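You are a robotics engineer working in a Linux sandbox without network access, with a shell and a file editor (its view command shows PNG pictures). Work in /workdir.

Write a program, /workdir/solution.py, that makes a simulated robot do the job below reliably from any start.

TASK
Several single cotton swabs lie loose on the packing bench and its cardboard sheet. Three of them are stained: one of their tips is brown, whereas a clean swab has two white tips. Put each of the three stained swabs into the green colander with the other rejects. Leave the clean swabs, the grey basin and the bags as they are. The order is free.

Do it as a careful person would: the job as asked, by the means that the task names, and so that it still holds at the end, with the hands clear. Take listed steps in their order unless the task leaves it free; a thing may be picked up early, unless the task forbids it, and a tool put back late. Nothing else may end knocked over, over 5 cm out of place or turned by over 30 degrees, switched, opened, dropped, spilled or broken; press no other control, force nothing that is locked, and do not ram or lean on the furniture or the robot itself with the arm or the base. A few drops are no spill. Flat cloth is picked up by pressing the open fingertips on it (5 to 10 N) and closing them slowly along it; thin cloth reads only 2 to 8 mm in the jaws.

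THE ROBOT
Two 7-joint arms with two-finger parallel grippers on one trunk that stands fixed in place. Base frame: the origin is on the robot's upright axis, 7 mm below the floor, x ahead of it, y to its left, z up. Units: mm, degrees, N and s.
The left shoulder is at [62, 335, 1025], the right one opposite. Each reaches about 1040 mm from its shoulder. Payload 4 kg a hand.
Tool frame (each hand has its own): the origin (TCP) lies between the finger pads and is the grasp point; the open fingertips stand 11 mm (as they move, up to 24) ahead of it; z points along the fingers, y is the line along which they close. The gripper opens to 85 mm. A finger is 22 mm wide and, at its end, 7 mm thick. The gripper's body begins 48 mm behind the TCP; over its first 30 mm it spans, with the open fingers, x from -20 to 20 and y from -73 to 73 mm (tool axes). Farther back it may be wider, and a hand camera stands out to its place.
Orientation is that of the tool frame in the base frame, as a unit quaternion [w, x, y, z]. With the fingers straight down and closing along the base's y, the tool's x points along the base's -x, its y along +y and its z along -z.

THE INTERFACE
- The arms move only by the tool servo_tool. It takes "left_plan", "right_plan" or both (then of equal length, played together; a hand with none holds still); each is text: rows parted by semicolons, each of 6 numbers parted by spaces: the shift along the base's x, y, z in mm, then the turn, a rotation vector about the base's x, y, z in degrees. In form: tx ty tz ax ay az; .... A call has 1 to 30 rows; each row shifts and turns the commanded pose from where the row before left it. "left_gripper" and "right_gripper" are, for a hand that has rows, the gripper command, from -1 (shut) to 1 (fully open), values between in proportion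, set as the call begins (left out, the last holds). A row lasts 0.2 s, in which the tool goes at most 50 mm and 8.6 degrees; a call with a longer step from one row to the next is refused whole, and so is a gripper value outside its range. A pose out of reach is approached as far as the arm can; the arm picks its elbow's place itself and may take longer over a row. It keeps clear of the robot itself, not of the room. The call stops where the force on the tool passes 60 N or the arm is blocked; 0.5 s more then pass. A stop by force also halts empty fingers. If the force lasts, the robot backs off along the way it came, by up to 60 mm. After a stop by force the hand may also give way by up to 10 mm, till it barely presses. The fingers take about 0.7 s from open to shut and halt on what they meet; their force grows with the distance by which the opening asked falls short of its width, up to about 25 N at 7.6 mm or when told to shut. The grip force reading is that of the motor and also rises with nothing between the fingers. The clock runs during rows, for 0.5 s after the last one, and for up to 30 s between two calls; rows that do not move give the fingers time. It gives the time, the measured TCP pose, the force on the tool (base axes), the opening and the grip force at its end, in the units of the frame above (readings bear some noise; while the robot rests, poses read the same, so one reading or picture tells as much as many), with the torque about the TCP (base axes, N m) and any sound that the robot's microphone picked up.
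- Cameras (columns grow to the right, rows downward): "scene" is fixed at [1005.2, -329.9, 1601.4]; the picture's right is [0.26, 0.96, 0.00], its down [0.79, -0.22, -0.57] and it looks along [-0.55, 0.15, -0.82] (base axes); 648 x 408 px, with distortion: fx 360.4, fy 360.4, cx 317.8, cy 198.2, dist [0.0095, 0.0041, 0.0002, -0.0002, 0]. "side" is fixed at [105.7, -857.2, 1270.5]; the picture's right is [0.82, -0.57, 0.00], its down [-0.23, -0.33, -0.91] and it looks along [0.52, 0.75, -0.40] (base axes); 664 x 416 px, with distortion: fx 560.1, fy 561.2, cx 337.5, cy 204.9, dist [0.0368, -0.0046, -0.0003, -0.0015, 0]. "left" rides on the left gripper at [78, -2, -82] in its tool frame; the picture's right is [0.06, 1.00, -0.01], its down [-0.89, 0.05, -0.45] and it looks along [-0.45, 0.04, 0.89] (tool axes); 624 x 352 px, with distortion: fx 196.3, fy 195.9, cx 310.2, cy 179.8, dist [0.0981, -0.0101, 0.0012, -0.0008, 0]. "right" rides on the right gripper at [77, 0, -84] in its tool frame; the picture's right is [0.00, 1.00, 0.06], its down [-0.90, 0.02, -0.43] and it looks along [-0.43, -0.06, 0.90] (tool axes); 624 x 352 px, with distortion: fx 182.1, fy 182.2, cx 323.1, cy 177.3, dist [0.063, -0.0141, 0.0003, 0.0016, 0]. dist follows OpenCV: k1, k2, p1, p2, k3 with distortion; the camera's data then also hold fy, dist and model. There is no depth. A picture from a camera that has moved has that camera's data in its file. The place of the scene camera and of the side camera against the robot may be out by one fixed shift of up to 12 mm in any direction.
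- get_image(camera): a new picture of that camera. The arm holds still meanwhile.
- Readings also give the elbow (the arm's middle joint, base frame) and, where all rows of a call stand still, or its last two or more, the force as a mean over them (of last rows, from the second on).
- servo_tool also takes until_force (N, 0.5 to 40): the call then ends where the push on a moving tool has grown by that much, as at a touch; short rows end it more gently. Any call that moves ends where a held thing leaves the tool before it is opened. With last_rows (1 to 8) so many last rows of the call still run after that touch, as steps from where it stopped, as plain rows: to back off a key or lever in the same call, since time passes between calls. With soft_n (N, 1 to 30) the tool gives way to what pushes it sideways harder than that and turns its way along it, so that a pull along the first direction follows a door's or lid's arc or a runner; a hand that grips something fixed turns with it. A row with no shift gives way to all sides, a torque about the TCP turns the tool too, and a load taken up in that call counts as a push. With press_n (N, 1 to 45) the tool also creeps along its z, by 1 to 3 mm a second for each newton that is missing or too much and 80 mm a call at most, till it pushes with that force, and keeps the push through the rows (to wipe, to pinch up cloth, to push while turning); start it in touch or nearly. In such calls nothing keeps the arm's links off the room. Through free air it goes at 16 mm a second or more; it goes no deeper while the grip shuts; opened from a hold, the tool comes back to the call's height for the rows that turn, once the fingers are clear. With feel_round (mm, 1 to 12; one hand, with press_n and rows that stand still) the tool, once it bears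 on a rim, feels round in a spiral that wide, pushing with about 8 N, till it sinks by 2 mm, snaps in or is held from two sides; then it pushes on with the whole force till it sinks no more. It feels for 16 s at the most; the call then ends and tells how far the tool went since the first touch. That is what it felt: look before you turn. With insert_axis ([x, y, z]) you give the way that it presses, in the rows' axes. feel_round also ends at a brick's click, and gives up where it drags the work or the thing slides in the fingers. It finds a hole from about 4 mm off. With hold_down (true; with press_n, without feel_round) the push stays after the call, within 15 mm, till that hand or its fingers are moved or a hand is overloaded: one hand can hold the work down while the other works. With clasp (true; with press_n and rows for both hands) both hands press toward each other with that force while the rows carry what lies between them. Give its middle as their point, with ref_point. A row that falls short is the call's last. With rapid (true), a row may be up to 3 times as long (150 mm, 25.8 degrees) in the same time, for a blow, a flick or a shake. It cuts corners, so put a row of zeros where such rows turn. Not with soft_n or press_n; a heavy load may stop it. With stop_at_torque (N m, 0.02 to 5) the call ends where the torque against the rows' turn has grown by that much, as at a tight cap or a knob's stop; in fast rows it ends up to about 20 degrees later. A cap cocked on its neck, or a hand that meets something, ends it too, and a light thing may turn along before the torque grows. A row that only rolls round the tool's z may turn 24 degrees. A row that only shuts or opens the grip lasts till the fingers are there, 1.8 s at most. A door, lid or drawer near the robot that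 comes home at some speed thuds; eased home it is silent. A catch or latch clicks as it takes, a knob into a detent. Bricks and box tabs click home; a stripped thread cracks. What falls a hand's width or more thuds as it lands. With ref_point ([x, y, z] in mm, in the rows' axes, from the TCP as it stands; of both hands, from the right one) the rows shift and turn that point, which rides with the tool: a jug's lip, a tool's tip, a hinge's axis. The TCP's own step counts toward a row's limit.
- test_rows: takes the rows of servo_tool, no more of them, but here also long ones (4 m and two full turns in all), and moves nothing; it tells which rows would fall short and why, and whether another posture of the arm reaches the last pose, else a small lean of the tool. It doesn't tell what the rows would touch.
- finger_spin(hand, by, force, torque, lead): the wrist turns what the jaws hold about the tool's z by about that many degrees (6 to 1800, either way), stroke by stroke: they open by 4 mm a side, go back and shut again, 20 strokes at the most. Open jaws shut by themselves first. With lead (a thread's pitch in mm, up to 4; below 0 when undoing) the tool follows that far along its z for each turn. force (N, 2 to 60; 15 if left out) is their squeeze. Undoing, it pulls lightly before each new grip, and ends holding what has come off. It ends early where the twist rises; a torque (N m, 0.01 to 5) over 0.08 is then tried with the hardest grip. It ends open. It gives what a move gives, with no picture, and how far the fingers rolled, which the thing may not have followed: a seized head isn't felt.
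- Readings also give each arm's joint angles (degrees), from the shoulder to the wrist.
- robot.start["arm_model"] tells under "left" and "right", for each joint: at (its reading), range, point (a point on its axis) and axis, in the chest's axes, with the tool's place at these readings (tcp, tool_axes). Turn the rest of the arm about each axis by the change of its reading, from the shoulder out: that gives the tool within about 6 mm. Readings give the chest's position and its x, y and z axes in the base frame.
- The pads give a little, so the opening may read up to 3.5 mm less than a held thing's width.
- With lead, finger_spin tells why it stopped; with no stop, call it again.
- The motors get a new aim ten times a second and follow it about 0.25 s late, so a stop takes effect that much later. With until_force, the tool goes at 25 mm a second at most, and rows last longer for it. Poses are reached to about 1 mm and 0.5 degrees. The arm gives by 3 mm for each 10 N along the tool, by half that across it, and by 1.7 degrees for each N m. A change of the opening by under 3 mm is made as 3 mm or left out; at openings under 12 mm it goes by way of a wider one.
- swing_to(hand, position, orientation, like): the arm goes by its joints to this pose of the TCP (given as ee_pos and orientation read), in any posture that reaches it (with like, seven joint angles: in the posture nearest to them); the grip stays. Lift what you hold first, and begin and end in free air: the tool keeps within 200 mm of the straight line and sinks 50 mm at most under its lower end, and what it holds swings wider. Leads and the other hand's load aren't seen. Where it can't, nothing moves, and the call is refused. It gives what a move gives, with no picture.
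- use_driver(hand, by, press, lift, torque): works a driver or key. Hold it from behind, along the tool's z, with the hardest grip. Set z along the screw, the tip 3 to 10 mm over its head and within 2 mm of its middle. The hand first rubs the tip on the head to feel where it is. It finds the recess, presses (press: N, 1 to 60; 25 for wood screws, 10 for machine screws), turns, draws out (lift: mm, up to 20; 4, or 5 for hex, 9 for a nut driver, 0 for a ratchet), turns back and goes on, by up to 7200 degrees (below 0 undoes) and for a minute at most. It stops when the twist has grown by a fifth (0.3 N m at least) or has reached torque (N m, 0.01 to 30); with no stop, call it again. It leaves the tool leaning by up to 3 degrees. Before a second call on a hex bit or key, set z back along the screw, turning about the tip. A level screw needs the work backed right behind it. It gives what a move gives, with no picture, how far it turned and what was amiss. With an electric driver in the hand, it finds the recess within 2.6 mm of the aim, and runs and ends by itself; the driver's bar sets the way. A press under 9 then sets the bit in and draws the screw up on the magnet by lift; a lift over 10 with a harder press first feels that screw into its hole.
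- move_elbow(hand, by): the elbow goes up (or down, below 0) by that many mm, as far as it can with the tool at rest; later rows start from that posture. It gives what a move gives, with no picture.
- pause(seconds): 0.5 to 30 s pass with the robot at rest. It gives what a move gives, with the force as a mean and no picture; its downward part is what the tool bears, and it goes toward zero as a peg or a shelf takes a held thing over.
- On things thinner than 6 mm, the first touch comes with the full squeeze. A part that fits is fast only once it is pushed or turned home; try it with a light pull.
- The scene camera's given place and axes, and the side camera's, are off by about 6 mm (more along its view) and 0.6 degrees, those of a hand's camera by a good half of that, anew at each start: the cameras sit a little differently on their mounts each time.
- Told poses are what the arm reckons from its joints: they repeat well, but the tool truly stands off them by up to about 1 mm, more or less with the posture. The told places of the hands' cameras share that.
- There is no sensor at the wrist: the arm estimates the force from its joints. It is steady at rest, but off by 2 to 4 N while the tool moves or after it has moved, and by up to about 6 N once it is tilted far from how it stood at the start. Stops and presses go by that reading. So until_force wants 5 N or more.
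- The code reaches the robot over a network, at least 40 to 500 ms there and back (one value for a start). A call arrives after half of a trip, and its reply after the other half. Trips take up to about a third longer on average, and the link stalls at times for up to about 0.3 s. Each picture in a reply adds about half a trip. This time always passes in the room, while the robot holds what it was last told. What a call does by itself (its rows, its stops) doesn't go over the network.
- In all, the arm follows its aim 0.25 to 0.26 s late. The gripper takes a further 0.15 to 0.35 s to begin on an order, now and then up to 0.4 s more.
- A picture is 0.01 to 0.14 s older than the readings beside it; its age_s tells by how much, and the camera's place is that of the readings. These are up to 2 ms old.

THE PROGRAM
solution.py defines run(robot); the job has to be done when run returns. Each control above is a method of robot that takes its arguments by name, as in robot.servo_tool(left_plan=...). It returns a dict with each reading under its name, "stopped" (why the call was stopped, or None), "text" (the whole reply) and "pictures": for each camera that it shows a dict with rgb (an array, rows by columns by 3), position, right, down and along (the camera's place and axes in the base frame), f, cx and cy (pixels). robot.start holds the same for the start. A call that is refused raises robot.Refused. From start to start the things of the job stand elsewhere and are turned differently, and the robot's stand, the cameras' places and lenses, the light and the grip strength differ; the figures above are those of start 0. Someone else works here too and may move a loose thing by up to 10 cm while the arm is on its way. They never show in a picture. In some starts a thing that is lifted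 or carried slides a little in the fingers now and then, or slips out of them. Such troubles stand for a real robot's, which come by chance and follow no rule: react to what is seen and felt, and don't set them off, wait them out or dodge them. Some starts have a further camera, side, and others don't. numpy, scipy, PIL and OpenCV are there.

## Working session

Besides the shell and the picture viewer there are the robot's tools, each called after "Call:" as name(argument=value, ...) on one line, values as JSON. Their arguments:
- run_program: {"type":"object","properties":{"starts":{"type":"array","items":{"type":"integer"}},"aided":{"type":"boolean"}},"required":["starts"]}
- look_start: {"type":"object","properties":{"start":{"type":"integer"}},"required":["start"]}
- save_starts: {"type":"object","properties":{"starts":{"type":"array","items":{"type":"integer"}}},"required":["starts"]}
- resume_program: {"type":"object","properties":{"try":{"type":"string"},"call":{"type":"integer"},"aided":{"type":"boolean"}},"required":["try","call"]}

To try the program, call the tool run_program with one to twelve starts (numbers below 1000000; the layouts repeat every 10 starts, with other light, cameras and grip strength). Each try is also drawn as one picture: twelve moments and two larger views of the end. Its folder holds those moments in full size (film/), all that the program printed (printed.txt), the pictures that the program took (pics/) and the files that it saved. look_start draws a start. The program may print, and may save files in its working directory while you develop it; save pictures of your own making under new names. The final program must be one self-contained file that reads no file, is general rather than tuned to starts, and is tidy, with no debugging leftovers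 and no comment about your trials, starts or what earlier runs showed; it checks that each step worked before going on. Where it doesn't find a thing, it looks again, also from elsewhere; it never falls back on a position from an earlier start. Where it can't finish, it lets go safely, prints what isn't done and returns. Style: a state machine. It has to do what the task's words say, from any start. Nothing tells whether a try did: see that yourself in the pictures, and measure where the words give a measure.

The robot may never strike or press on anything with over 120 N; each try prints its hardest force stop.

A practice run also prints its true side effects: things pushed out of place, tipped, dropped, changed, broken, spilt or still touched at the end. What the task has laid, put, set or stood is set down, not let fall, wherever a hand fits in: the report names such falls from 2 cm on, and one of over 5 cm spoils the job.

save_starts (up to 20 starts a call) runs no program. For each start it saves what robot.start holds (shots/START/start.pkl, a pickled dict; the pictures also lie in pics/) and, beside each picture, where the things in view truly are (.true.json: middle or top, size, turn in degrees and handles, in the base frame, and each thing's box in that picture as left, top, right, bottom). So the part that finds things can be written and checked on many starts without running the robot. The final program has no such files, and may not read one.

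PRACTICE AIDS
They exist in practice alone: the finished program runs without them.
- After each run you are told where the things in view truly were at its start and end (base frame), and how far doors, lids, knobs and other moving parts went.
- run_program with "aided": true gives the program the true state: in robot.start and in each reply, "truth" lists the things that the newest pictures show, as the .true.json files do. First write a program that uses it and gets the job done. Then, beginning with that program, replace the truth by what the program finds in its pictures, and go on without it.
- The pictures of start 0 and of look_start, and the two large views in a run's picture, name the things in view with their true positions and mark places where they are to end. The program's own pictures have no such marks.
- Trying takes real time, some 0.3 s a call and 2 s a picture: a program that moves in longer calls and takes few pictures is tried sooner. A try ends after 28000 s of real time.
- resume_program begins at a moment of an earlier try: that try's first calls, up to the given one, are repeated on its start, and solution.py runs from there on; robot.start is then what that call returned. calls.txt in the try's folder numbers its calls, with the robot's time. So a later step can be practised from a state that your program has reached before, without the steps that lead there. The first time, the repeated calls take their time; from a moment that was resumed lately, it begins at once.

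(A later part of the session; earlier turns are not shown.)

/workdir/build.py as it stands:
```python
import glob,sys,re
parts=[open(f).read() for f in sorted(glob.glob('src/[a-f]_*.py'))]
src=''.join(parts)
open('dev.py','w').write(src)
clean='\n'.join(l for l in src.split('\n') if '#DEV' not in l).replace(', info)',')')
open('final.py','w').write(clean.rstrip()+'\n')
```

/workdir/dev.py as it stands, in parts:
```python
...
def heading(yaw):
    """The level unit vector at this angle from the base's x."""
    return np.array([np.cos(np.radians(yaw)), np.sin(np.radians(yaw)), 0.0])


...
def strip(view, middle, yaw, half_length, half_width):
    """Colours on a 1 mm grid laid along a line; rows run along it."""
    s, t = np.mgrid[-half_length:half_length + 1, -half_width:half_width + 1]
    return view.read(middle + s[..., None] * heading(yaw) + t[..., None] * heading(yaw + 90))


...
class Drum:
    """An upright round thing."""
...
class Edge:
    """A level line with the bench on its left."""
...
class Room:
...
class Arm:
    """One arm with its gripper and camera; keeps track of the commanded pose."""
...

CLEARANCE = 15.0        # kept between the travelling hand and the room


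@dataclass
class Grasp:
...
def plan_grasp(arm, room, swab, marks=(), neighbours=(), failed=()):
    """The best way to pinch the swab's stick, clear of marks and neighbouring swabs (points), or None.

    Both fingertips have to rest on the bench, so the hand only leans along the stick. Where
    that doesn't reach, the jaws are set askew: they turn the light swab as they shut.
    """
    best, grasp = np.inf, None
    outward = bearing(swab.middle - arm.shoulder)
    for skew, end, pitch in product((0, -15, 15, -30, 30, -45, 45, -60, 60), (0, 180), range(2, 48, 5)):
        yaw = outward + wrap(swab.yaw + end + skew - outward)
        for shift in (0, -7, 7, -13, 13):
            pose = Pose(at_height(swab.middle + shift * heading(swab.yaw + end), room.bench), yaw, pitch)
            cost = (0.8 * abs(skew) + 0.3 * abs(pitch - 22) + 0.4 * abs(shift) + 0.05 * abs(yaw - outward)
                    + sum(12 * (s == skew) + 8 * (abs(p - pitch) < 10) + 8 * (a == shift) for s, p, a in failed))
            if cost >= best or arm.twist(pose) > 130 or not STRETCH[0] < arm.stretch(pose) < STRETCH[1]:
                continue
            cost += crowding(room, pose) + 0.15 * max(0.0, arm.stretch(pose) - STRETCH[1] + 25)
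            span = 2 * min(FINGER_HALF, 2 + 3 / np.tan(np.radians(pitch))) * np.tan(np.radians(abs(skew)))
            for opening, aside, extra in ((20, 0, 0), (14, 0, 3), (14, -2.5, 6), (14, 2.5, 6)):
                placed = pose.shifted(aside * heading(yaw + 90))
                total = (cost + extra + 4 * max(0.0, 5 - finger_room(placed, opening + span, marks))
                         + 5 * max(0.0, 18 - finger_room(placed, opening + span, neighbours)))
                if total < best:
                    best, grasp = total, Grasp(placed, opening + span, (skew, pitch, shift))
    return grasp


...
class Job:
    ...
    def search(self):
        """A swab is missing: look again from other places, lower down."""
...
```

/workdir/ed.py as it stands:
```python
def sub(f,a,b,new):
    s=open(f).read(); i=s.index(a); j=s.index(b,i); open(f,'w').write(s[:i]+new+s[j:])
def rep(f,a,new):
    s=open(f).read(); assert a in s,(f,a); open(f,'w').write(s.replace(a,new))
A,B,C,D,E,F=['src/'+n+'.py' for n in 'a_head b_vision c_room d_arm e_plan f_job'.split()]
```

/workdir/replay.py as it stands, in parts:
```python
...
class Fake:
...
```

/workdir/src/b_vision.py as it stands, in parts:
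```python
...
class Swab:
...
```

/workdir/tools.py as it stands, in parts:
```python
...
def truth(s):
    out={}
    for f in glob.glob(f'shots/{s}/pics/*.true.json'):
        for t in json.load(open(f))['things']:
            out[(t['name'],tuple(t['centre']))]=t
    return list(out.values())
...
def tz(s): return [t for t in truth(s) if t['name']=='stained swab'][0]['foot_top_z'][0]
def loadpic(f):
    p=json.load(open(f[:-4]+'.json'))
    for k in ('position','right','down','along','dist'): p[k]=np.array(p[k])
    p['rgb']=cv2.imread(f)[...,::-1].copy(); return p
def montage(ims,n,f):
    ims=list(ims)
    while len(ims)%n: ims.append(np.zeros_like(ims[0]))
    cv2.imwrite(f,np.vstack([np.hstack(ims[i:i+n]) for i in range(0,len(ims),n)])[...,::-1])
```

View /workdir/runs/008_start261/film.png

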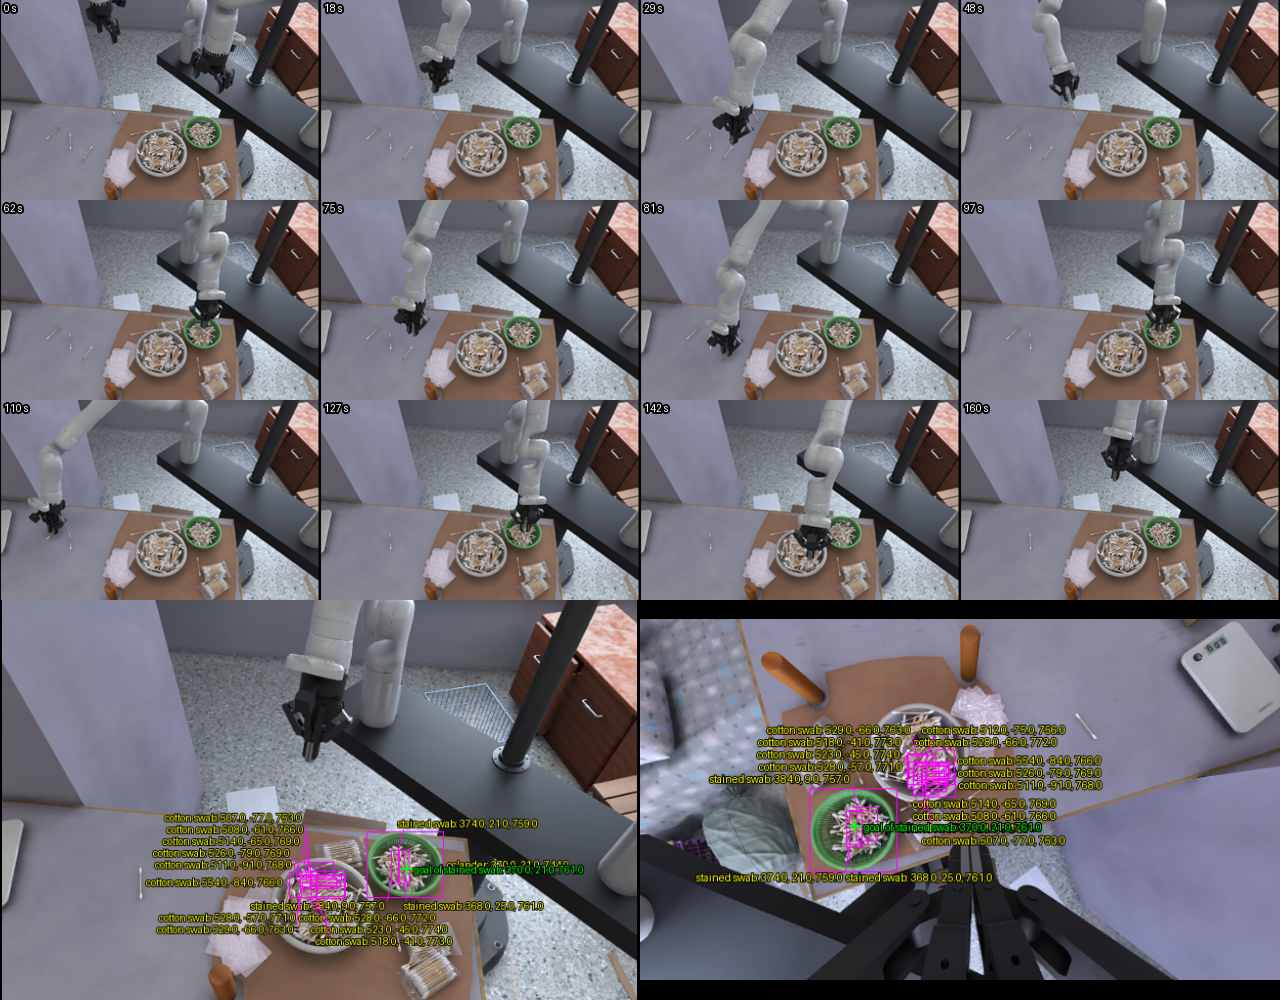

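```bash
cd /workdir && cat > t6.py <<'E'
from replay import *
from collections import Counter
arm=S.Arm(Fake(),'right'); r=np.random.default_rng(0)
for k in (0,1,2,3,4,6,7,8,9):
    c=[t for t in truth(k) if t['name']=='colander'][0]; z=tz(k); o=np.array([*c['centre'][:2],z]); a=c['yaw']; u,v=S.heading(a),S.heading(a+90)
    print(k,o,a,[(round((np.array(t['centre'])-o)@u),round((np.array(t['centre'])-o)@v)) for t in truth(k) if t['name']=='stained swab'])
for name,ur,vr in(('zone',(470,700),(-65,150)),('wide',(400,790),(-90,250))):
    C=Counter()
    for i in range(400):
        k=(0,1,2,3,4,6,7,8,9)[i%9]
        c=[t for t in truth(k) if t['name']=='colander'][0]; z=tz(k); o=np.array([*c['centre'][:2],z])+[*r.normal(0,8,2),0]; a=c['yaw']; u,v=S.heading(a),S.heading(a+90)
        P=lambda U,V:o+U*u+V*v
        room=S.Room(z,S.Drum(o+[0,0,58],76),S.Drum(P(150,105)+[0,0,72],105),S.Edge(P(735,-112),a),[S.Drum(P(313,278)+[0,0,102],24)])
        s=S.Swab(P(r.uniform(*ur),r.uniform(*vr)),r.uniform(0,360),o,1,True,True)
        g=S.plan_grasp(arm,room,s); C[g and (abs(g.choice[0]),g.choice[1])]+=1
    print(name,sorted(C.items(),key=lambda x:x[0] or (99,)))
E
python3 t6.py
```

```text
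0 [407. -33. 727.] -47.0 [(506, 70), (455, 126), (396, -26)]
1 [370.  21. 713.] -49.0 [(620, 37), (452, 119), (369, -66)]
2 [356.  11. 715.] -49.0 [(676, 20), (455, 128), (387, -50)]
3 [414.  19. 721.] -50.0 [(609, 139), (456, 126), (385, -50)]
4 [400.  34. 726.] -49.0 [(669, -61), (456, 123), (416, -52)]
6 [372.  43. 728.] -52.0 [(578, 10), (455, 129), (390, -41)]
7 [358.  97. 713.] -40.0 [(578, -6), (455, 130), (395, -51)]
8 [372.  58. 717.] -42.0 [(563, -47), (452, 129), (366, -47)]
9 [408.  83. 724.] -41.0 [(473, 53), (454, 130), (405, -21)]
zone [((0, 12), 2), ((0, 17), 2), ((0, 22), 240), ((0, 27), 25), ((0, 32), 20), ((0, 37), 14), ((0, 42), 11), ((0, 47), 11), ((15, 22), 16), ((15, 27), 9), ((15, 32), 4), ((15, 37), 4), ((15, 42), 3), ((15, 47), 3), ((30, 22), 3), ((30, 27), 3), ((30, 32), 2), ((30, 37), 2), ((30, 42), 4), ((30, 47), 8), ((45, 27), 1), ((45, 32), 1), ((45, 37), 2), ((45, 42), 4), ((45, 47), 4), ((60, 47), 1), (None, 1)]
wide [((0, 2), 1), ((0, 17), 1), ((0, 22), 161), ((0, 27), 17), ((0, 32), 24), ((0, 37), 15), ((0, 42), 13), ((0, 47), 21), ((15, 17), 1), ((15, 22), 6), ((15, 27), 2), ((15, 32), 5), ((15, 37), 5), ((15, 42), 4), ((15, 47), 19), ((30, 22), 2), ((30, 27), 3), ((30, 32), 1), ((30, 37), 6), ((30, 42), 7), ((30, 47), 21), ((45, 17), 1), ((45, 22), 1), ((45, 27), 3), ((45, 42), 3), ((45, 47), 14), ((60, 37), 2), ((60, 42), 5), ((60, 47), 11), (None, 25)]
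```

```bash
cd /workdir && python3 - <<'E'
from ed import *
rep(E,"CLEARANCE = 15.0        # kept between the travelling hand and the room\n","""CLEARANCE = 15.0        # kept between the travelling hand and the room
SKEWS = (0, -15, 15, -30, 30, -45, 45, -60, 60)
PITCHES = range(2, 48, 5)
""")
rep(E,"product((0, -15, 15, -30, 30, -45, 45, -60, 60), (0, 180), range(2, 48, 5))","product(SKEWS, (0, 180), PITCHES)")
E
python3 build.py
cat > skewtest.py <<'E'


class SkewJob(Job):
    def choose(self):
        global SKEWS, PITCHES
        y = self.room.colander.top[1]
        if not hasattr(self, 'sets'):
            self.sets = [[(30, 22), (45, 47), (60, 47)], [(45, 27), (30, 47), (45, 42)], [(60, 32), (60, 42), (30, 42)], [(15, 37), (45, 37), (0, 47)]][0 if y < -10 else 1 if y < 30 else 2 if y < 70 else 3]
        s, p = self.sets[min(self.delivered, 2)]
        SKEWS, PITCHES = (-s, s), (p,)
        return super().choose()

    def survey(self):
        return self.report if self.delivered >= 3 or self.rounds else super().survey()


def run(robot):
    np.set_printoptions(precision=1, suppress=True, legacy='1.25', linewidth=200)
    SkewJob(robot).run()
    print(' ' * 2200)
E
cat dev.py skewtest.py > solution.py; python3 -c "import solution"
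```

```text
(no output)
```

Call:
run_program(starts=[80,81,86,87])

```text
start 80: the program ran to its end; ended at 575 s after 340 calls; force stops 0; side effects: none; picture: runs/009_start80/film.png
truly, at the start (base frame, mm): stained swab middle [803.0, -355.0, 729.0], turned -155.0 degrees; colander middle [407.0, -33.0, 758.0], turned -47.0 degrees; stained swab middle [810.0, -280.0, 729.0], turned 23.0 degrees; stained swab middle [658.0, -341.0, 729.0], turned 59.0 degrees; cotton swab middle [559.0, -31.0, 783.0], turned -154.0 degrees; cotton swab middle [580.0, -14.0, 775.0], turned -161.0 degrees; cotton swab middle [535.0, -62.0, 786.0], turned -79.0 degrees; cotton swab middle [586.0, -28.0, 778.0], turned 36.0 degrees; cotton swab middle [617.0, -32.0, 785.0], turned -161.0 degrees; cotton swab middle [576.0, -21.0, 774.0], turned -166.0 degrees; cotton swab middle [572.0, -24.0, 774.0], turned -168.0 degrees; cotton swab middle [573.0, -18.0, 772.0], turned -164.0 degrees; cotton swab middle [575.0, -34.0, 775.0], turned -154.0 degrees; cotton swab middle [565.0, -50.0, 779.0], turned -38.0 degrees; cotton swab middle [602.0, -40.0, 780.0], turned 51.0 degrees; cotton swab middle [580.0, -56.0, 781.0], turned -13.0 degrees
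truly, at the end (base frame, mm): stained swab middle [807.0, -365.0, 729.0], turned -162.0 degrees; colander middle [407.0, -33.0, 758.0], turned -47.0 degrees; stained swab middle [811.0, -288.0, 729.0], turned 9.0 degrees; stained swab middle [728.0, -441.0, 729.0], turned 2.0 degrees; cotton swab middle [560.0, -140.0, 782.0], turned -24.0 degrees; cotton swab middle [561.0, -114.0, 784.0], turned 149.0 degrees; cotton swab middle [470.0, -154.0, 750.0], turned -29.0 degrees; cotton swab middle [555.0, -111.0, 780.0], turned -16.0 degrees; cotton swab middle [467.0, -160.0, 749.0], turned -29.0 degrees; cotton swab middle [471.0, -150.0, 750.0], turned -29.0 degrees; cotton swab middle [474.0, -144.0, 749.0], turned -29.0 degrees; cotton swab middle [574.0, -127.0, 784.0], turned -33.0 degrees; cotton swab middle [575.0, -115.0, 786.0], turned 139.0 degrees; cotton swab middle [535.0, -62.0, 786.0], turned -79.0 degrees; cotton swab middle [564.0, -90.0, 787.0], turned -1.0 degrees; cotton swab middle [468.0, -156.0, 746.0], turned -29.0 degrees
  571.4 right True [ 727.4 -381.3  907.4] [-0.6  0.1 -0.1] 0.0 [0.4, -1.5, 1.5] [-6, 39, -2, 83, 2, 32, -1]  
    575.0 right True [ 447.  -170.9 1001.2] [-0.7  0.2 -0.2] 0.0 [2.6, -0.8, 1.2] [2, 3, -19, 120, -1, 32, 5]  
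STATE report
Not done: 3 stained swab(s) could not be put into the colander.

start 81: the program ran to its end; ended at 426 s after 245 calls; force stops 0; side effects: none; picture: runs/009_start81/film.png
truly, at the start (base frame, mm): stained swab middle [805.0, -423.0, 715.0], turned -163.0 degrees; colander middle [370.0, 21.0, 744.0], turned -49.0 degrees; stained swab middle [756.0, -242.0, 715.0], turned 21.0 degrees; stained swab middle [562.0, -301.0, 715.0], turned 77.0 degrees; lopsided swab middle [379.0, 12.0, 754.0], turned 128.0 degrees; one-tipped swab middle [408.0, 23.0, 755.0], turned 74.0 degrees; lopsided swab middle [381.0, 28.0, 755.0], turned 95.0 degrees; lopsided swab middle [366.0, 5.0, 752.0], turned 72.0 degrees; lopsided swab middle [404.0, 21.0, 755.0], turned 62.0 degrees; lopsided swab middle [375.0, 15.0, 753.0], turned -36.0 degrees; lopsided swab middle [368.0, 42.0, 757.0], turned 78.0 degrees; cotton swab middle [490.0, -12.0, 772.0], turned -81.0 degrees; lopsided swab middle [390.0, 42.0, 755.0], turned -13.0 degrees; one-tipped swab middle [363.0, -18.0, 753.0], turned -3.0 degrees; lopsided swab middle [394.0, 34.0, 753.0], turned 109.0 degrees; lopsided swab middle [403.0, 16.0, 750.0], turned 98.0 degrees
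truly, at the end (base frame, mm): stained swab middle [808.0, -435.0, 715.0], turned 164.0 degrees; colander middle [370.0, 21.0, 744.0], turned -49.0 degrees; stained swab middle [760.0, -247.0, 715.0], turned 19.0 degrees; stained swab middle [578.0, -315.0, 715.0], turned 44.0 degrees; cotton swab middle [452.0, 157.0, 735.0], turned 149.0 degrees; cotton swab middle [453.0, 165.0, 733.0], turned 149.0 degrees; cotton swab middle [452.0, 161.0, 732.0], turned 149.0 degrees; cotton swab middle [447.0, 148.0, 736.0], turned 149.0 degrees; cotton swab middle [455.0, 150.0, 736.0], turned 149.0 degrees; sealed bag of swabs middle [443.0, 157.0, 726.0]; cotton swab middle [451.0, 155.0, 731.0], turned 149.0 degrees; cotton swab middle [446.0, 143.0, 736.0], turned 149.0 degrees; cotton swab middle [449.0, 150.0, 731.0], turned 149.0 degrees; cotton swab middle [450.0, 159.0, 727.0], turned 150.0 degrees; cotton swab middle [455.0, 162.0, 728.0], turned 150.0 degrees; cotton swab middle [459.0, 165.0, 728.0], turned 150.0 degrees
truly, parts that move: packing scale tare button slides from 0 (shut) to 2 (open) mm: -0 at the start, -0 to -0 on the way, -0 at the end
c1 0.06 dB 0.11 dR -0.04 yel 0.04 rg 0.03 out 0.80
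  near [501.  215.7 719. ] 168 False False wood 0.19 shine 0.23 over 0.02 tan 0.15 c0 0.02 c1 0.17 dB -0.05 dR -0.07 yel -0.02 rg -0.02 out 0.09
STATE choose
STATE survey
STATE report
Not done: 3 stained swab(s) could not be put into the colander.

start 86: the program ran to its end; ended at 511 s after 275 calls; force stops 1, the hardest at 60 N; side effects: none; picture: runs/009_start86/film.png
truly, at the start (base frame, mm): stained swab middle [736.0, -406.0, 731.0], turned 83.0 degrees; colander middle [372.0, 43.0, 759.0], turned -52.0 degrees; stained swab middle [754.0, -236.0, 731.0], turned 18.0 degrees; stained swab middle [580.0, -290.0, 731.0], turned 52.0 degrees; lopsided swab middle [380.0, 32.0, 769.0], turned 128.0 degrees; one-tipped swab middle [410.0, 43.0, 772.0], turned 71.0 degrees; lopsided swab middle [384.0, 49.0, 771.0], turned 93.0 degrees; lopsided swab middle [367.0, 26.0, 767.0], turned 70.0 degrees; lopsided swab middle [407.0, 41.0, 771.0], turned 59.0 degrees; lopsided swab middle [377.0, 36.0, 769.0], turned -38.0 degrees; lopsided swab middle [371.0, 64.0, 773.0], turned 74.0 degrees; lopsided swab middle [393.0, 62.0, 771.0], turned -16.0 degrees; one-tipped swab middle [364.0, 3.0, 769.0], turned -7.0 degrees; lopsided swab middle [405.0, 36.0, 766.0], turned 95.0 degrees; lopsided swab middle [397.0, 54.0, 770.0], turned 107.0 degrees; lopsided swab middle [366.0, 17.0, 762.0], turned 137.0 degrees
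truly, at the end (base frame, mm): stained swab middle [718.0, -398.0, 731.0], turned 50.0 degrees; colander middle [372.0, 43.0, 759.0], turned -52.0 degrees; stained swab middle [757.0, -244.0, 731.0], turned -15.0 degrees; stained swab middle [563.0, -275.0, 731.0], turned 45.0 degrees; cotton swab middle [823.0, -336.0, 731.0], turned 72.0 degrees; cotton swab middle [543.0, -164.0, 735.0], turned -32.0 degrees; empty zip bag middle [688.0, -120.0, 734.0]; empty zip bag middle [644.0, -116.0, 733.0]; empty zip bag middle [690.0, -114.0, 737.0]; empty zip bag middle [702.0, -116.0, 733.0]; empty zip bag middle [694.0, -113.0, 736.0]; empty zip bag middle [704.0, -98.0, 736.0]; empty zip bag middle [713.0, -97.0, 734.0]; empty zip bag middle [709.0, -89.0, 735.0]; cotton swab middle [594.0, -76.0, 785.0], turned 32.0 degrees; cotton swab middle [598.0, -76.0, 774.0], turned 36.0 degrees
truly, parts that move: packing scale tare button slides from 0 (shut) to 2 (open) mm: -0 at the start, -0 to -0 on the way, -0 at the end
.24 c0 0.02 c1 0.05 dB 0.67 dR 0.38 yel 0.25 rg 0.10 out 0.20
  grasp Grasp(pose=Pose(tip=array([ 714.1, -398.8,  741.9]), yaw=-70.0, pitch=32), opening=43.55936751071096, choice=(60, 32, 0)) inf
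STATE choose
STATE survey
STATE report
Not done: 3 stained swab(s) could not be put into the colander.

start 87: the program ran to its end; ended at 426 s after 223 calls; force stops 0; side effects: none; picture: runs/009_start87/film.png
truly, at the start (base frame, mm): stained swab middle [797.0, -279.0, 716.0], turned 31.0 degrees; colander middle [358.0, 97.0, 744.0], turned -40.0 degrees; stained swab middle [790.0, -96.0, 716.0], turned 30.0 degrees; stained swab middle [628.0, -196.0, 716.0], turned 78.0 degrees; cotton swab middle [509.0, 119.0, 769.0], turned -147.0 degrees; cotton swab middle [567.0, 125.0, 771.0], turned -154.0 degrees; cotton swab middle [535.0, 125.0, 764.0], turned 43.0 degrees; cotton swab middle [553.0, 115.0, 767.0], turned 59.0 degrees; cotton swab middle [528.0, 139.0, 761.0], turned -154.0 degrees; cotton swab middle [489.0, 85.0, 773.0], turned -71.0 degrees; cotton swab middle [576.0, 118.0, 769.0], turned -164.0 degrees; cotton swab middle [533.0, 97.0, 767.0], turned -6.0 degrees; cotton swab middle [525.0, 131.0, 760.0], turned -159.0 degrees; cotton swab middle [517.0, 101.0, 766.0], turned -30.0 degrees; cotton swab middle [530.0, 90.0, 768.0], turned -2.0 degrees; cotton swab middle [526.0, 117.0, 762.0], turned -147.0 degrees
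truly, at the end (base frame, mm): stained swab middle [799.0, -279.0, 716.0], turned 27.0 degrees; colander middle [358.0, 97.0, 744.0], turned -40.0 degrees; stained swab middle [786.0, -80.0, 716.0], turned 16.0 degrees; stained swab middle [361.0, 96.0, 760.0], turned 59.0 degrees; cotton swab middle [794.0, -201.0, 716.0], turned 121.0 degrees; cotton swab middle [568.0, -70.0, 720.0], turned -20.0 degrees; empty zip bag middle [701.0, 3.0, 719.0]; empty zip bag middle [702.0, 10.0, 722.0]; empty zip bag middle [657.0, -2.0, 718.0]; empty zip bag middle [714.0, 10.0, 718.0]; empty zip bag middle [706.0, 12.0, 720.0]; empty zip bag middle [711.0, 28.0, 721.0]; empty zip bag middle [720.0, 31.0, 719.0]; empty zip bag middle [715.0, 38.0, 720.0]; empty zip bag middle [718.0, 44.0, 718.0]; cotton swab middle [600.0, 27.0, 770.0], turned 44.0 degrees
truly, parts that move: packing scale tare button slides from 0 (shut) to 2 (open) mm: -0 at the start, -0 to -0 on the way, -0 at the end
 0.40 yel 0.31 rg 0.13 out 0.35
  grasp Grasp(pose=Pose(tip=array([ 802. , -279.6,  715. ]), yaw=-17.99999999999999, pitch=37), opening=31.962268929722455, choice=(-45, 37, 0)) 22.121567250965526
STATE choose
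STATE survey
STATE report
Not done: 2 stained swab(s) could not be put into the colander.
```

```bash
cd /workdir && cp dev.py solution.py && cat > brief.py <<'E'
import sys,re
for r in sys.argv[1:]:
    print('==',r); st=None; n=0; line=''
    import glob
    f=sorted(glob.glob(r+'/pics/*_right.png'))[1:]
    for l in open(r+'/printed.txt'):
        if l.startswith('STATE'): st=l.split()[1]; k=0
        if 'LOOK' in l: pic=f[n][-13:-10]; n+=1
        if l.startswith('  grasp'):
            if line: print(line)
            line=f'{pic} '+(re.search(r'choice=(\(.*?\))',l).group(1) if 'choice' in l else 'None')
        if l.startswith('  between'): line+=f' |{pic} '+('None' if 'None' in l else re.search(r'\[(.*?), +\S+ *\]',l).group(1))+' t'+l.split()[-1][:5]
        m=re.match(r'\s+[\d.]+ right (\w+) \[.*?\] \[.*?\] (\S+) (\[.*?\]) \[.*?\](.*)',l)
        if m and (st=='pinch' and k<2 or '60 N' in l or 'passed' in l): line+=f' w{m.group(2)} {m.group(3) if k==0 else ""}{m.group(4).strip()[:60]}'; k+=1
        if st=='lay' and 'laid' not in line: line+=' laid'
    print(line)
E
python3 brief.py runs/009_start8{0,7} | cut -c1-120 | head -70; grep -n -B6 -A3 "False \[" runs/009_start86/printed.txt | grep -B6 -A3 -i "60 N\|limit\|passed\|exceed" | cut -c1-230 | head -20
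```

```text
== runs/009_start80
026 (-30, 22, 0) |031 None t-5.51
034 (-30, 22, 0) |039 None t-5.41 w0.0 [1.8, -1.8, 7.0] w30.8 
046 (-30, 22, 0) |051 None t-5.51 w0.0 [-1.1, -1.3, 6.9] w30.8 
059 (30, 22, -7) |065 None t-5.41
068 (30, 22, -7) |073 None t-5.31 w0.0 [-0.1, -2.0, 8.7] w30.8 
080 (-30, 22, 7) |085 None t-5.21 w0.0 [1.1, -0.1, 9.3] w30.8 
091 (30, 22, 0) |096 None t-5.31 w0.0 [0.6, -1.8, 7.5] w30.8 
102 (-30, 22, 13) |106 None t-5.51 w0.0 [2.8, -2.0, 6.7] w30.8 
112 (30, 22, -7) |117 None t-5.21 w0.0 [0.5, -2.4, 7.8] w30.8 
125 (-30, 22, 0) |130 -0.1,  1.4 t-5.31 w0.0 [0.5, -3.0, 7.8] w30.8 
135 (30, 22, -7) |140 None t-5.21
143 (30, 22, -7) |148 None t-5.41 w0.0 [0.4, -2.7, 8.7] w30.8 
154 (-30, 22, 0) |158 0., 0. t-5.41 w0.0 [2.2, -0.8, 7.7] w30.8 
166 (-30, 22, 7) |170 None t-5.51
174 (-30, 22, 7) |178 None t-5.52 w0.0 [1.9, -0.3, 7.6] w30.8 
184 (30, 22, -7) |188 None t-5.41 w0.0 [2.0, -2.3, 6.0] w30.8 
194 (-30, 22, 0) |198 None t-5.61 w0.0 [1.6, -0.6, 6.9] w30.8 
204 (30, 22, -13) |208 None t-5.51 w0.0 [1.7, -1.7, 8.0] w30.8 
214 (-30, 22, -7) |218 0., 0. t-5.71 w0.0 [2.2, 0.1, 8.1] w30.8 
226 (-30, 22, 0) |230 None t-5.81
233 (-30, 22, 0) |238 None t-5.71 w0.0 [1.4, -2.0, 6.6] w30.8 
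243 (30, 22, 7) |247 None t-5.62 w0.0 [2.1, 0.2, 7.3] w30.8 
253 (-30, 22, 13) |257 None t-5.71 w0.0 [-0.6, -1.9, 6.6] w30.8 
262 (30, 22, -7) |267 None t-5.51 w0.0 [1.1, -3.3, 8.7] w30.8 
272 (-30, 22, -13) |277 0., 0. t-5.41 w0.0 [1.1, 0.5, 8.1] w30.8 
282 (-30, 22, 0) |286 None t-5.71 w0.0 [1.8, -1.9, 7.3] w30.8 
291 (30, 22, 0)
294 (-30, 22, 0) |298 0.9, 0.4 t-5.72 w0.0 [0.8, -1.4, 8.1] w30.8 
303 (-30, 22, 0) |307 None t-5.81
311 (-30, 22, 0) |315 None t-5.71 w0.0 [-1.2, -0.9, 7.2] w30.8 
320 (30, 22, -7) |325 None t-5.61 w0.0 [-0.3, -0.7, 6.7] w30.8 
330 (-30, 22, 7) |334 None t-5.81 w0.0 [1.5, -0.9, 6.9] w30.8 
339 (30, 22, -13) |344 -1.4,  1.7 t-5.61 w0.0 [0.4, -1.4, 7.3] w30.8 
349 (-30, 22, 13) |353 None t-5.71 w0.0 [-0.5, 0.2, 6.9] w30.8 
359 (30, 22, 0)
361 (-30, 22, 0) |365 0., 0. t-5.91 w0.0 [1.7, 0.3, 7.3] w30.8 
== runs/009_start87
027 (-15, 37, 0) |032 0., 0. t-1.31 w2.5 [3.0, 1.6, 1.9] w2.1  laid
045 (-45, 37, 0) |050 None t-2.03
053 (-45, 37, 0) |058 None t-2.15 w0.0 [1.5, 1.3, 3.7] w31.9 
067 (45, 37, 0) |072 None t-1.90
076 (45, 37, 0) |081 None t-1.51 w0.0 [0.6, -0.2, 5.8] w31.9 
090 (-45, 37, -7) |094 None t-2.09
098 (-45, 37, -7) |103 None t-2.03 w0.0 [2.1, 1.5, 5.0] w31.9 
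108 (-45, 37, 7) |113 None t-1.91 w0.0 [2.0, 2.1, 2.5] w31.9 
121 (45, 37, 13) |126 None t-1.87
129 (45, 37, -13) |134  0.2, -1.  t-1.63 w0.0 [3.1, 0.5, 4.3] w31.9 
140 (-45, 37, 0) |144 None t-2.17 w0.0 [1.0, 0.8, 5.8] w31.9 
150 (45, 37, 13)
153 (-45, 37, 0) |157 None t-2.02
160 (-45, 37, 0) |165 None t-1.99 w0.0 [2.5, 3.6, 4.5] w31.9 
170 (-45, 37, 0) |175 None t-1.99 w0.0 [2.0, -0.1, 5.2] w31.9 
180 (-45, 37, -7) |185 None t-2.09 w0.0 [2.2, 1.7, 4.6] w31.9 
190 (45, 37, 7) |195 None t-1.72 w0.0 [1.2, 2.6, 5.6] w31.9 
200 (-45, 37, -13) |205 None t-1.81 w0.0 [2.6, 0.0, 5.5] w31.9 
210 (45, 37, -13) |215 None t-1.72 w0.0 [0.2, 1.4, 5.6] w31.9 
220 (-45, 37, 0)
259 (45, 37, 13)
261 (-45, 37, 0)
113-    112.6 right True [ 551.8 -295.2  807. ] [ 1.3 -0.6 -1.1] 37.2 [1.5, 1.2, -0.4] [24, 36, 22, 129, 23, -16, -37]  
114-    113.5 right True [ 551.5 -294.7  789.9] [ 1.  -0.1 -0.2] 37.2 [1.5, 0.8, 1.1] [24, 39, 23, 130, 22, -20, -36]  
115:    118.4 right False [ 551.8 -294.7  753.8] [ 1.3 -0.1  7.7] 37.2 [0.8, 0.5, -0.4] [25, 46, 23, 130, 19, -26, -36] stopped in row 21 (right hand): the force on the tool changed by as much as 
116-    LOOK [551.8, -294.7, 753.8] [0.007, 0.961, -0.027, 0.276] 37.2
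117-  between None touch -14.25364435995948
118-STATE pinch
119:    119.9 right False [ 552.4 -295.   757.5] [ 0.6 -0.3  5.2] 0.0 [0.2, 0.3, 5.9] [25, 45, 24, 130, 19, -26, -35] stopped in row 4 (right hand): the force on the tool passed its limit at 60 
120-    122.6 right True [ 552.2 -294.7  757.9] [-0.2  0.3  0.4] 38.0 [0.7, 2.3, 0.2] [24, 45, 23, 130, 20, -25, -36]  
121-    124.1 right True [ 552.2 -295.5  807. ] [-0.2 -0.5 -1. ] 38.0 [-0.4, 0.6, -0.4] [23, 36, 22, 129, 22, -16, -35]  
122-STATE inspect
```

```bash
cd /workdir && python3 -c "
from tools import *
ims=[cv2.resize(loadpic(f'runs/009_start{s}/pics/{n}_right.png')['rgb'][90:330,190:450],None,fx=1.5,fy=1.5,interpolation=cv2.INTER_CUBIC) for s,n in ((80,'034'),(80,'039'),(80,'046'),(80,'051'),(80,'073'),(80,'085'),(87,'032'),(87,'058'),(87,'067'),(87,'081'),(87,'090'),(87,'103'))]
montage(ims,4,'m.png')"; grep "  near" runs/009_start80/printed.txt | grep "True True" | awk '$3<720 {print $3,$4,$6}' | head -12
```

```text
657.5 -340.2 -122
658.3 -339.9 -122
662. -341.3 -127
672.7 -351.6 -131
672.3 -351.9 -131
673. -351.5 -131
673.6 -352.7 -125
680.6 -358.1 -132
685.4 -360.6 -127
687.9 -364.5 -135
698.8 -375.3 -132
698.8 -375.4 -132
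```

View /workdir/m.png

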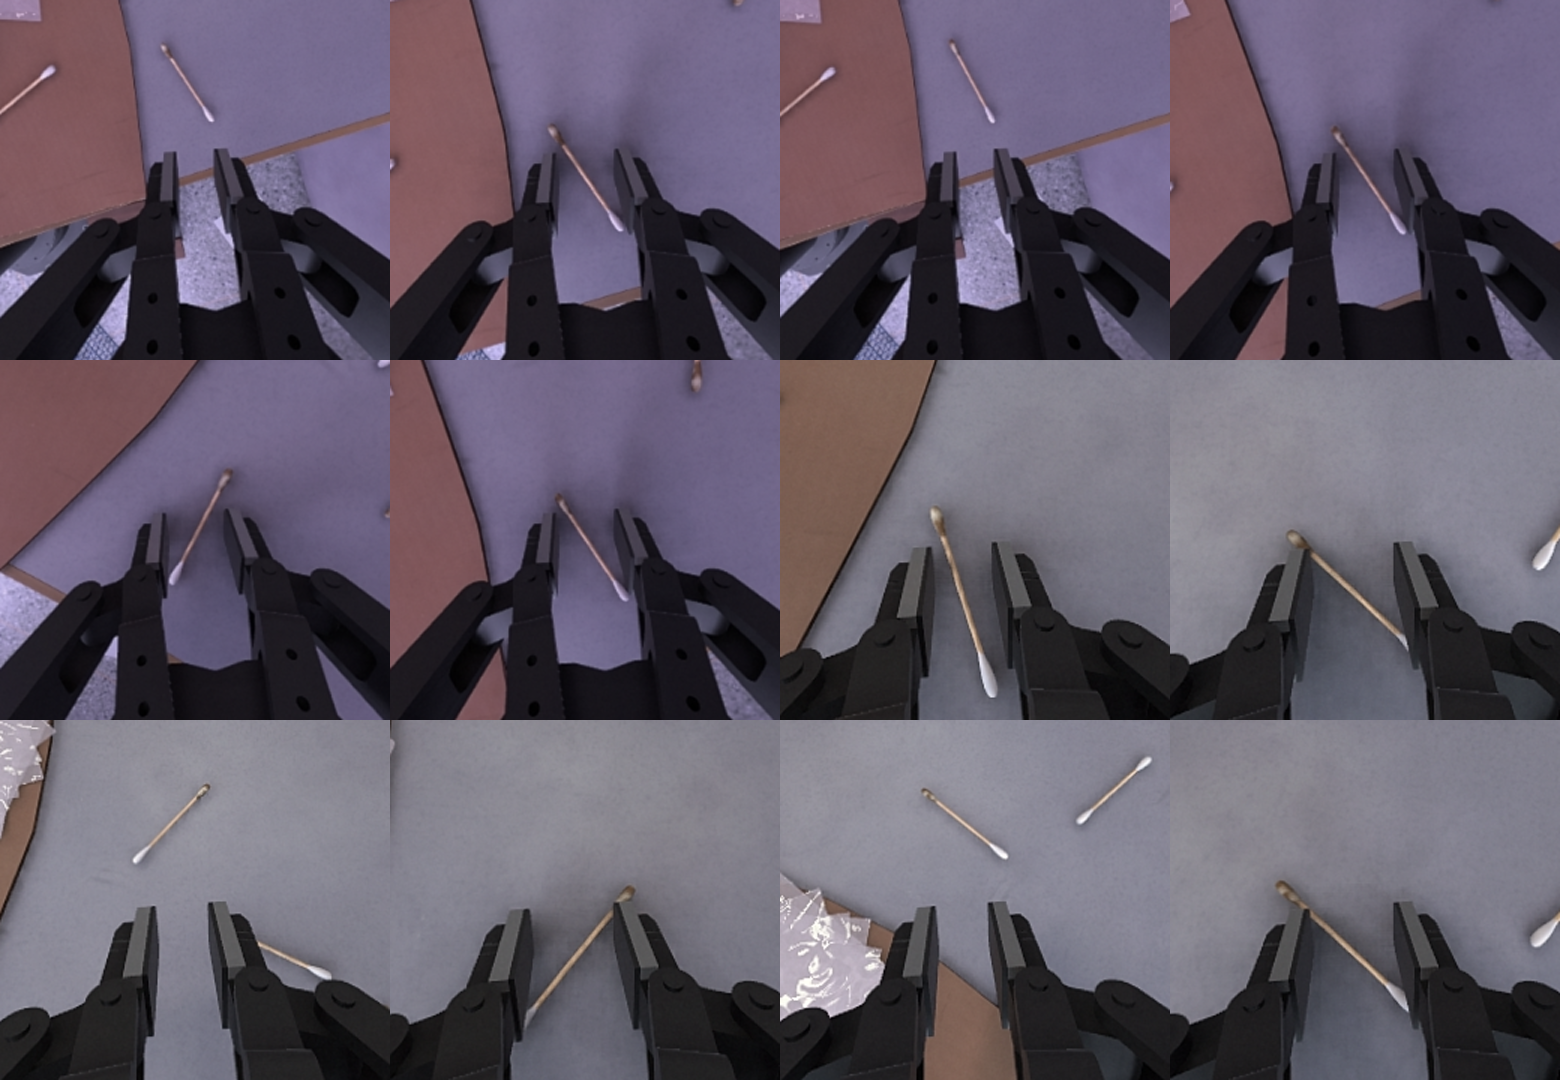

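```bash
cd /workdir && for s in 80 81 86 87; do grep -B3 -A1 "STATE pinch" runs/009_start$s/printed.txt | grep "right" | head -6 | cut -c1-100; echo; done; grep -B3 -A1 "STATE pinch" runs/008_start160/printed.txt | grep "right" | head -6 | cut -c1-100; sed -n 18,36p runs/009_start80/calls.txt; sed -n 52,66p runs/009_start80/printed.txt | cut -c1-150
```

```text
    65.1 right False [ 656.9 -340.6  752.1] [-0.2 -0.1 16.6] 30.8 [-0.6, -3.0, 2.6] [-19, 52, -18, 9
    66.8 right True [ 659.2 -341.2  755.1] [ 2.3 -0.6  4.5] 0.0 [1.8, -1.8, 7.0] [-19, 51, -18, 95, 
    78.9 right False [ 661.1 -341.3  752. ] [ 0.4  0.6 16.5] 30.8 [-0.4, -1.7, 2.2] [-16, 51, -15, 9
    80.5 right True [ 662.1 -341.3  755.3] [1.  0.  4.8] 0.0 [-1.1, -1.3, 6.9] [-16, 51, -16, 96, 2,
    108.2 right False [ 667.7 -357.4  752.2] [-0.4  0.7 16.7] 31.2 [1.1, -0.9, 2.9] [-31, 66, -39, 7
    109.8 right True [ 669.5 -358.5  755.4] [ 1.8 -1.1  4.7] 0.0 [-0.1, -2.0, 8.7] [-31, 66, -39, 70

    66.0 right False [ 561.8 -302.3  738.6] [ 0.4 -0.2 17.8] 36.0 [3.0, -0.3, 1.9] [-22, 49, -22, 11
    67.7 right True [ 563.7 -301.8  742. ] [1.9 0.5 4.9] 0.0 [1.5, -0.5, 10.5] [-22, 48, -22, 118, 1
    92.2 right False [ 560.5 -300.5  739.1] [-0.4  0.7 18.3] 30.1 [-0.7, 1.5, 1.2] [-1, 45, -6, 123,
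    93.9 right True [ 562.3 -300.9  742.1] [ 1.8 -0.4  4.5] 0.0 [0.8, 1.6, 8.4] [-1, 45, -5, 123, -1
    107.8 right False [ 570.9 -300.7  738.6] [ 0.2  0.2 17.8] 36.0 [2.3, -0.9, 1.7] [-42, 70, -55, 9
    109.5 right True [ 572.6 -300.2  742.3] [1.7 0.5 5.2] 0.0 [2.9, 1.4, 10.1] [-42, 69, -55, 90, 34

    65.9 right False [ 567.8 -295.1  752.8] [0.7 0.1 6.7] 44.0 [-0.6, 2.3, -1.8] [28, 47, 26, 126, 2
    67.5 right False [ 569.5 -294.5  757.4] [1.7 0.6 6.1] 0.0 [-1.0, 2.5, 8.8] [28, 46, 26, 126, 19,
    82.2 right False [ 568.7 -278.4  752.9] [ 1.  -0.1  6.8] 44.0 [1.4, 2.9, 2.3] [53, 62, 49, 97, -
    83.9 right False [ 569.3 -279.6  757.4] [ 0.6 -1.2  6. ] 0.0 [0.4, 2.3, 12.5] [53, 62, 50, 97, -
    99.5 right False [ 557.8 -281.2  753. ] [0.2 0.  6.9] 44.0 [-1.0, 3.2, 1.7] [54, 61, 50, 102, -1
    101.1 right False [ 558.8 -282.7  757.3] [ 1.  -1.5  5.8] 0.0 [-2.9, -0.5, 13.0] [55, 61, 50, 10

    58.2 right False [ 627.5 -200.   739.5] [ 0.6 -0.7 20.7] 22.8 [4.3, 1.5, -1.3] [-35, 71, -54, 98
    60.3 right True [ 627.7 -199.8  739.6] [0.2 0.2 1.6] 2.5 [3.0, 1.6, 1.9] [-35, 71, -54, 98, 49, 
    96.5 right False [786.1 -95.  738.6] [ 0.4  0.6 13.1] 31.9 [0.5, 1.2, -1.0] [49, 73, 48, 68, -39
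    98.7 right True [787.  -94.6 742. ] [0.9 0.4 4.9] 0.0 [1.5, 1.3, 3.7] [49, 73, 48, 69, -39, 24, 
    127.1 right False [ 790.  -102.6  739.3] [-0.3  0.3 13.8] 31.9 [2.4, 0.6, 1.6] [-6, 72, -30, 59,
    129.2 right True [ 791.6 -103.3  742. ] [ 1.6 -0.7  4.2] 0.0 [0.6, -0.2, 5.8] [-6, 72, -30, 59, 

    54.2 right False [ 659.  -340.2  753.6] [ 0.   0.4 25.6] 20.0 [-1.4, 0.1, 0.0] [-29, 59, -32, 84
    56.1 right True [ 659.3 -340.   753.6] [0.3 0.2 1.5] 2.0 [-1.5, 0.3, 2.4] [-29, 59, -32, 84, 11,
    80.3 right False [ 811.6 -280.2  753.8] [ 0.  -0.9 14.2] 20.0 [-1.4, 0.1, -1.4] [-2, 64, -4, 58,
    82.2 right True [ 812.1 -280.6  753.6] [ 0.5 -0.4  1.3] 2.0 [-0.2, -0.4, 1.2] [-2, 64, -4, 58, -
    108.8 right False [ 806.  -355.1  753.9] [ 1.1 -0.6 14.3] 20.0 [-0.2, 0.0, -0.4] [-8, 64, -3, 58
    110.7 right True [ 806.5 -355.4  753.8] [ 0.5 -0.3  1.4] 2.0 [-0.4, 0.0, 1.4] [-8, 64, -3, 58, -
18 35.5 s servo_tool
19 35.5 s get_image
20 48.1 s servo_tool
21 48.1 s get_image
22 50.4 s servo_tool
23 51.4 s servo_tool
24 55.6 s servo_tool
25 55.6 s get_image
26 57.0 s servo_tool
27 58.1 s servo_tool
28 58.2 s get_image
29 60.2 s servo_tool
30 61.2 s servo_tool
31 65.1 s servo_tool
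32 65.2 s get_image
33 66.8 s servo_tool
34 69.4 s servo_tool
35 70.7 s servo_tool
36 71.8 s servo_tool
  near [ 454.3 -166.2  733.6] 150 False False wood 0.18 shine 0.18 over 0.13 tan 0.09 c0 0.06 c1 0.25 dB 0.10 dR 0.26 yel -0.02 rg 0.01 out 0.16
  grasp Grasp(pose=Pose(tip=array([ 657.5, -340.2,  731.1]), yaw=28.000000000000007, pitch=22), opening=30.883353443284115, choice=(-30, 22, 0)) 13.37
STATE straddle
    50.4 right True [ 656.1 -340.1  798. ] [-0.2  0.7  0.5] 30.8 [-1.1, -0.9, -0.2] [-19, 46, -19, 95, 2, 22, 35]  
    51.4 right True [ 656.5 -340.4  779.6] [0.2 0.4 0.1] 30.8 [1.1, -0.1, 1.9] [-19, 48, -18, 95, 2, 20, 35]  
    55.6 right False [ 656.4 -340.8  752. ] [ 0.1  0.  16.5] 30.8 [0.1, -1.0, 1.6] [-19, 52, -18, 95, 2, 17, 35] stopped in row 18 (right hand): the f
    LOOK [656.4, -340.8, 752.0] [-0.047, 0.952, 0.239, 0.186] 30.8
  between None touch -5.519666440929768
    57.0 right True [ 655.9 -340.   797.8] [-0.5  0.8  0.3] 30.8 [0.3, -1.6, 1.0] [-19, 46, -19, 95, 2, 22, 35]  
STATE inspect
    58.1 right True [ 606.6 -367.4  817.4] [-0.4 -0.4 -0.1] 20.0 [2.7, -1.0, 1.1] [-27, 41, -22, 104, 2, 20, 38]  
    LOOK [606.6, -367.4, 817.4] [-0.046, 0.952, 0.239, 0.187] 20.0
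  near [ 842.2 -467.   733.6] 99 False False wood 0.51 shine 0.64 over 0.00 tan 0.18 c0 0.02 c1 0.04 dB 0.01 dR -0.10 yel -0.05 rg -0.00 out 0.73
  near [ 591.6 -222.   733.6] -27 False False wood 0.36 shine 0.61 over 0.00 tan 0.24 c0 0.02 c1 0.03 dB 0.06 dR -0.04 yel -0.04 rg 0.01 out 0.88
  near [ 658.3 -339.9  733.6] -122 True True wood 0.28 shine 0.44 over 0.00 tan 0.13 c0 0.02 c1 0.03 dB 0.66 dR 0.42 yel 0.18 rg 0.11 out 0.13
```

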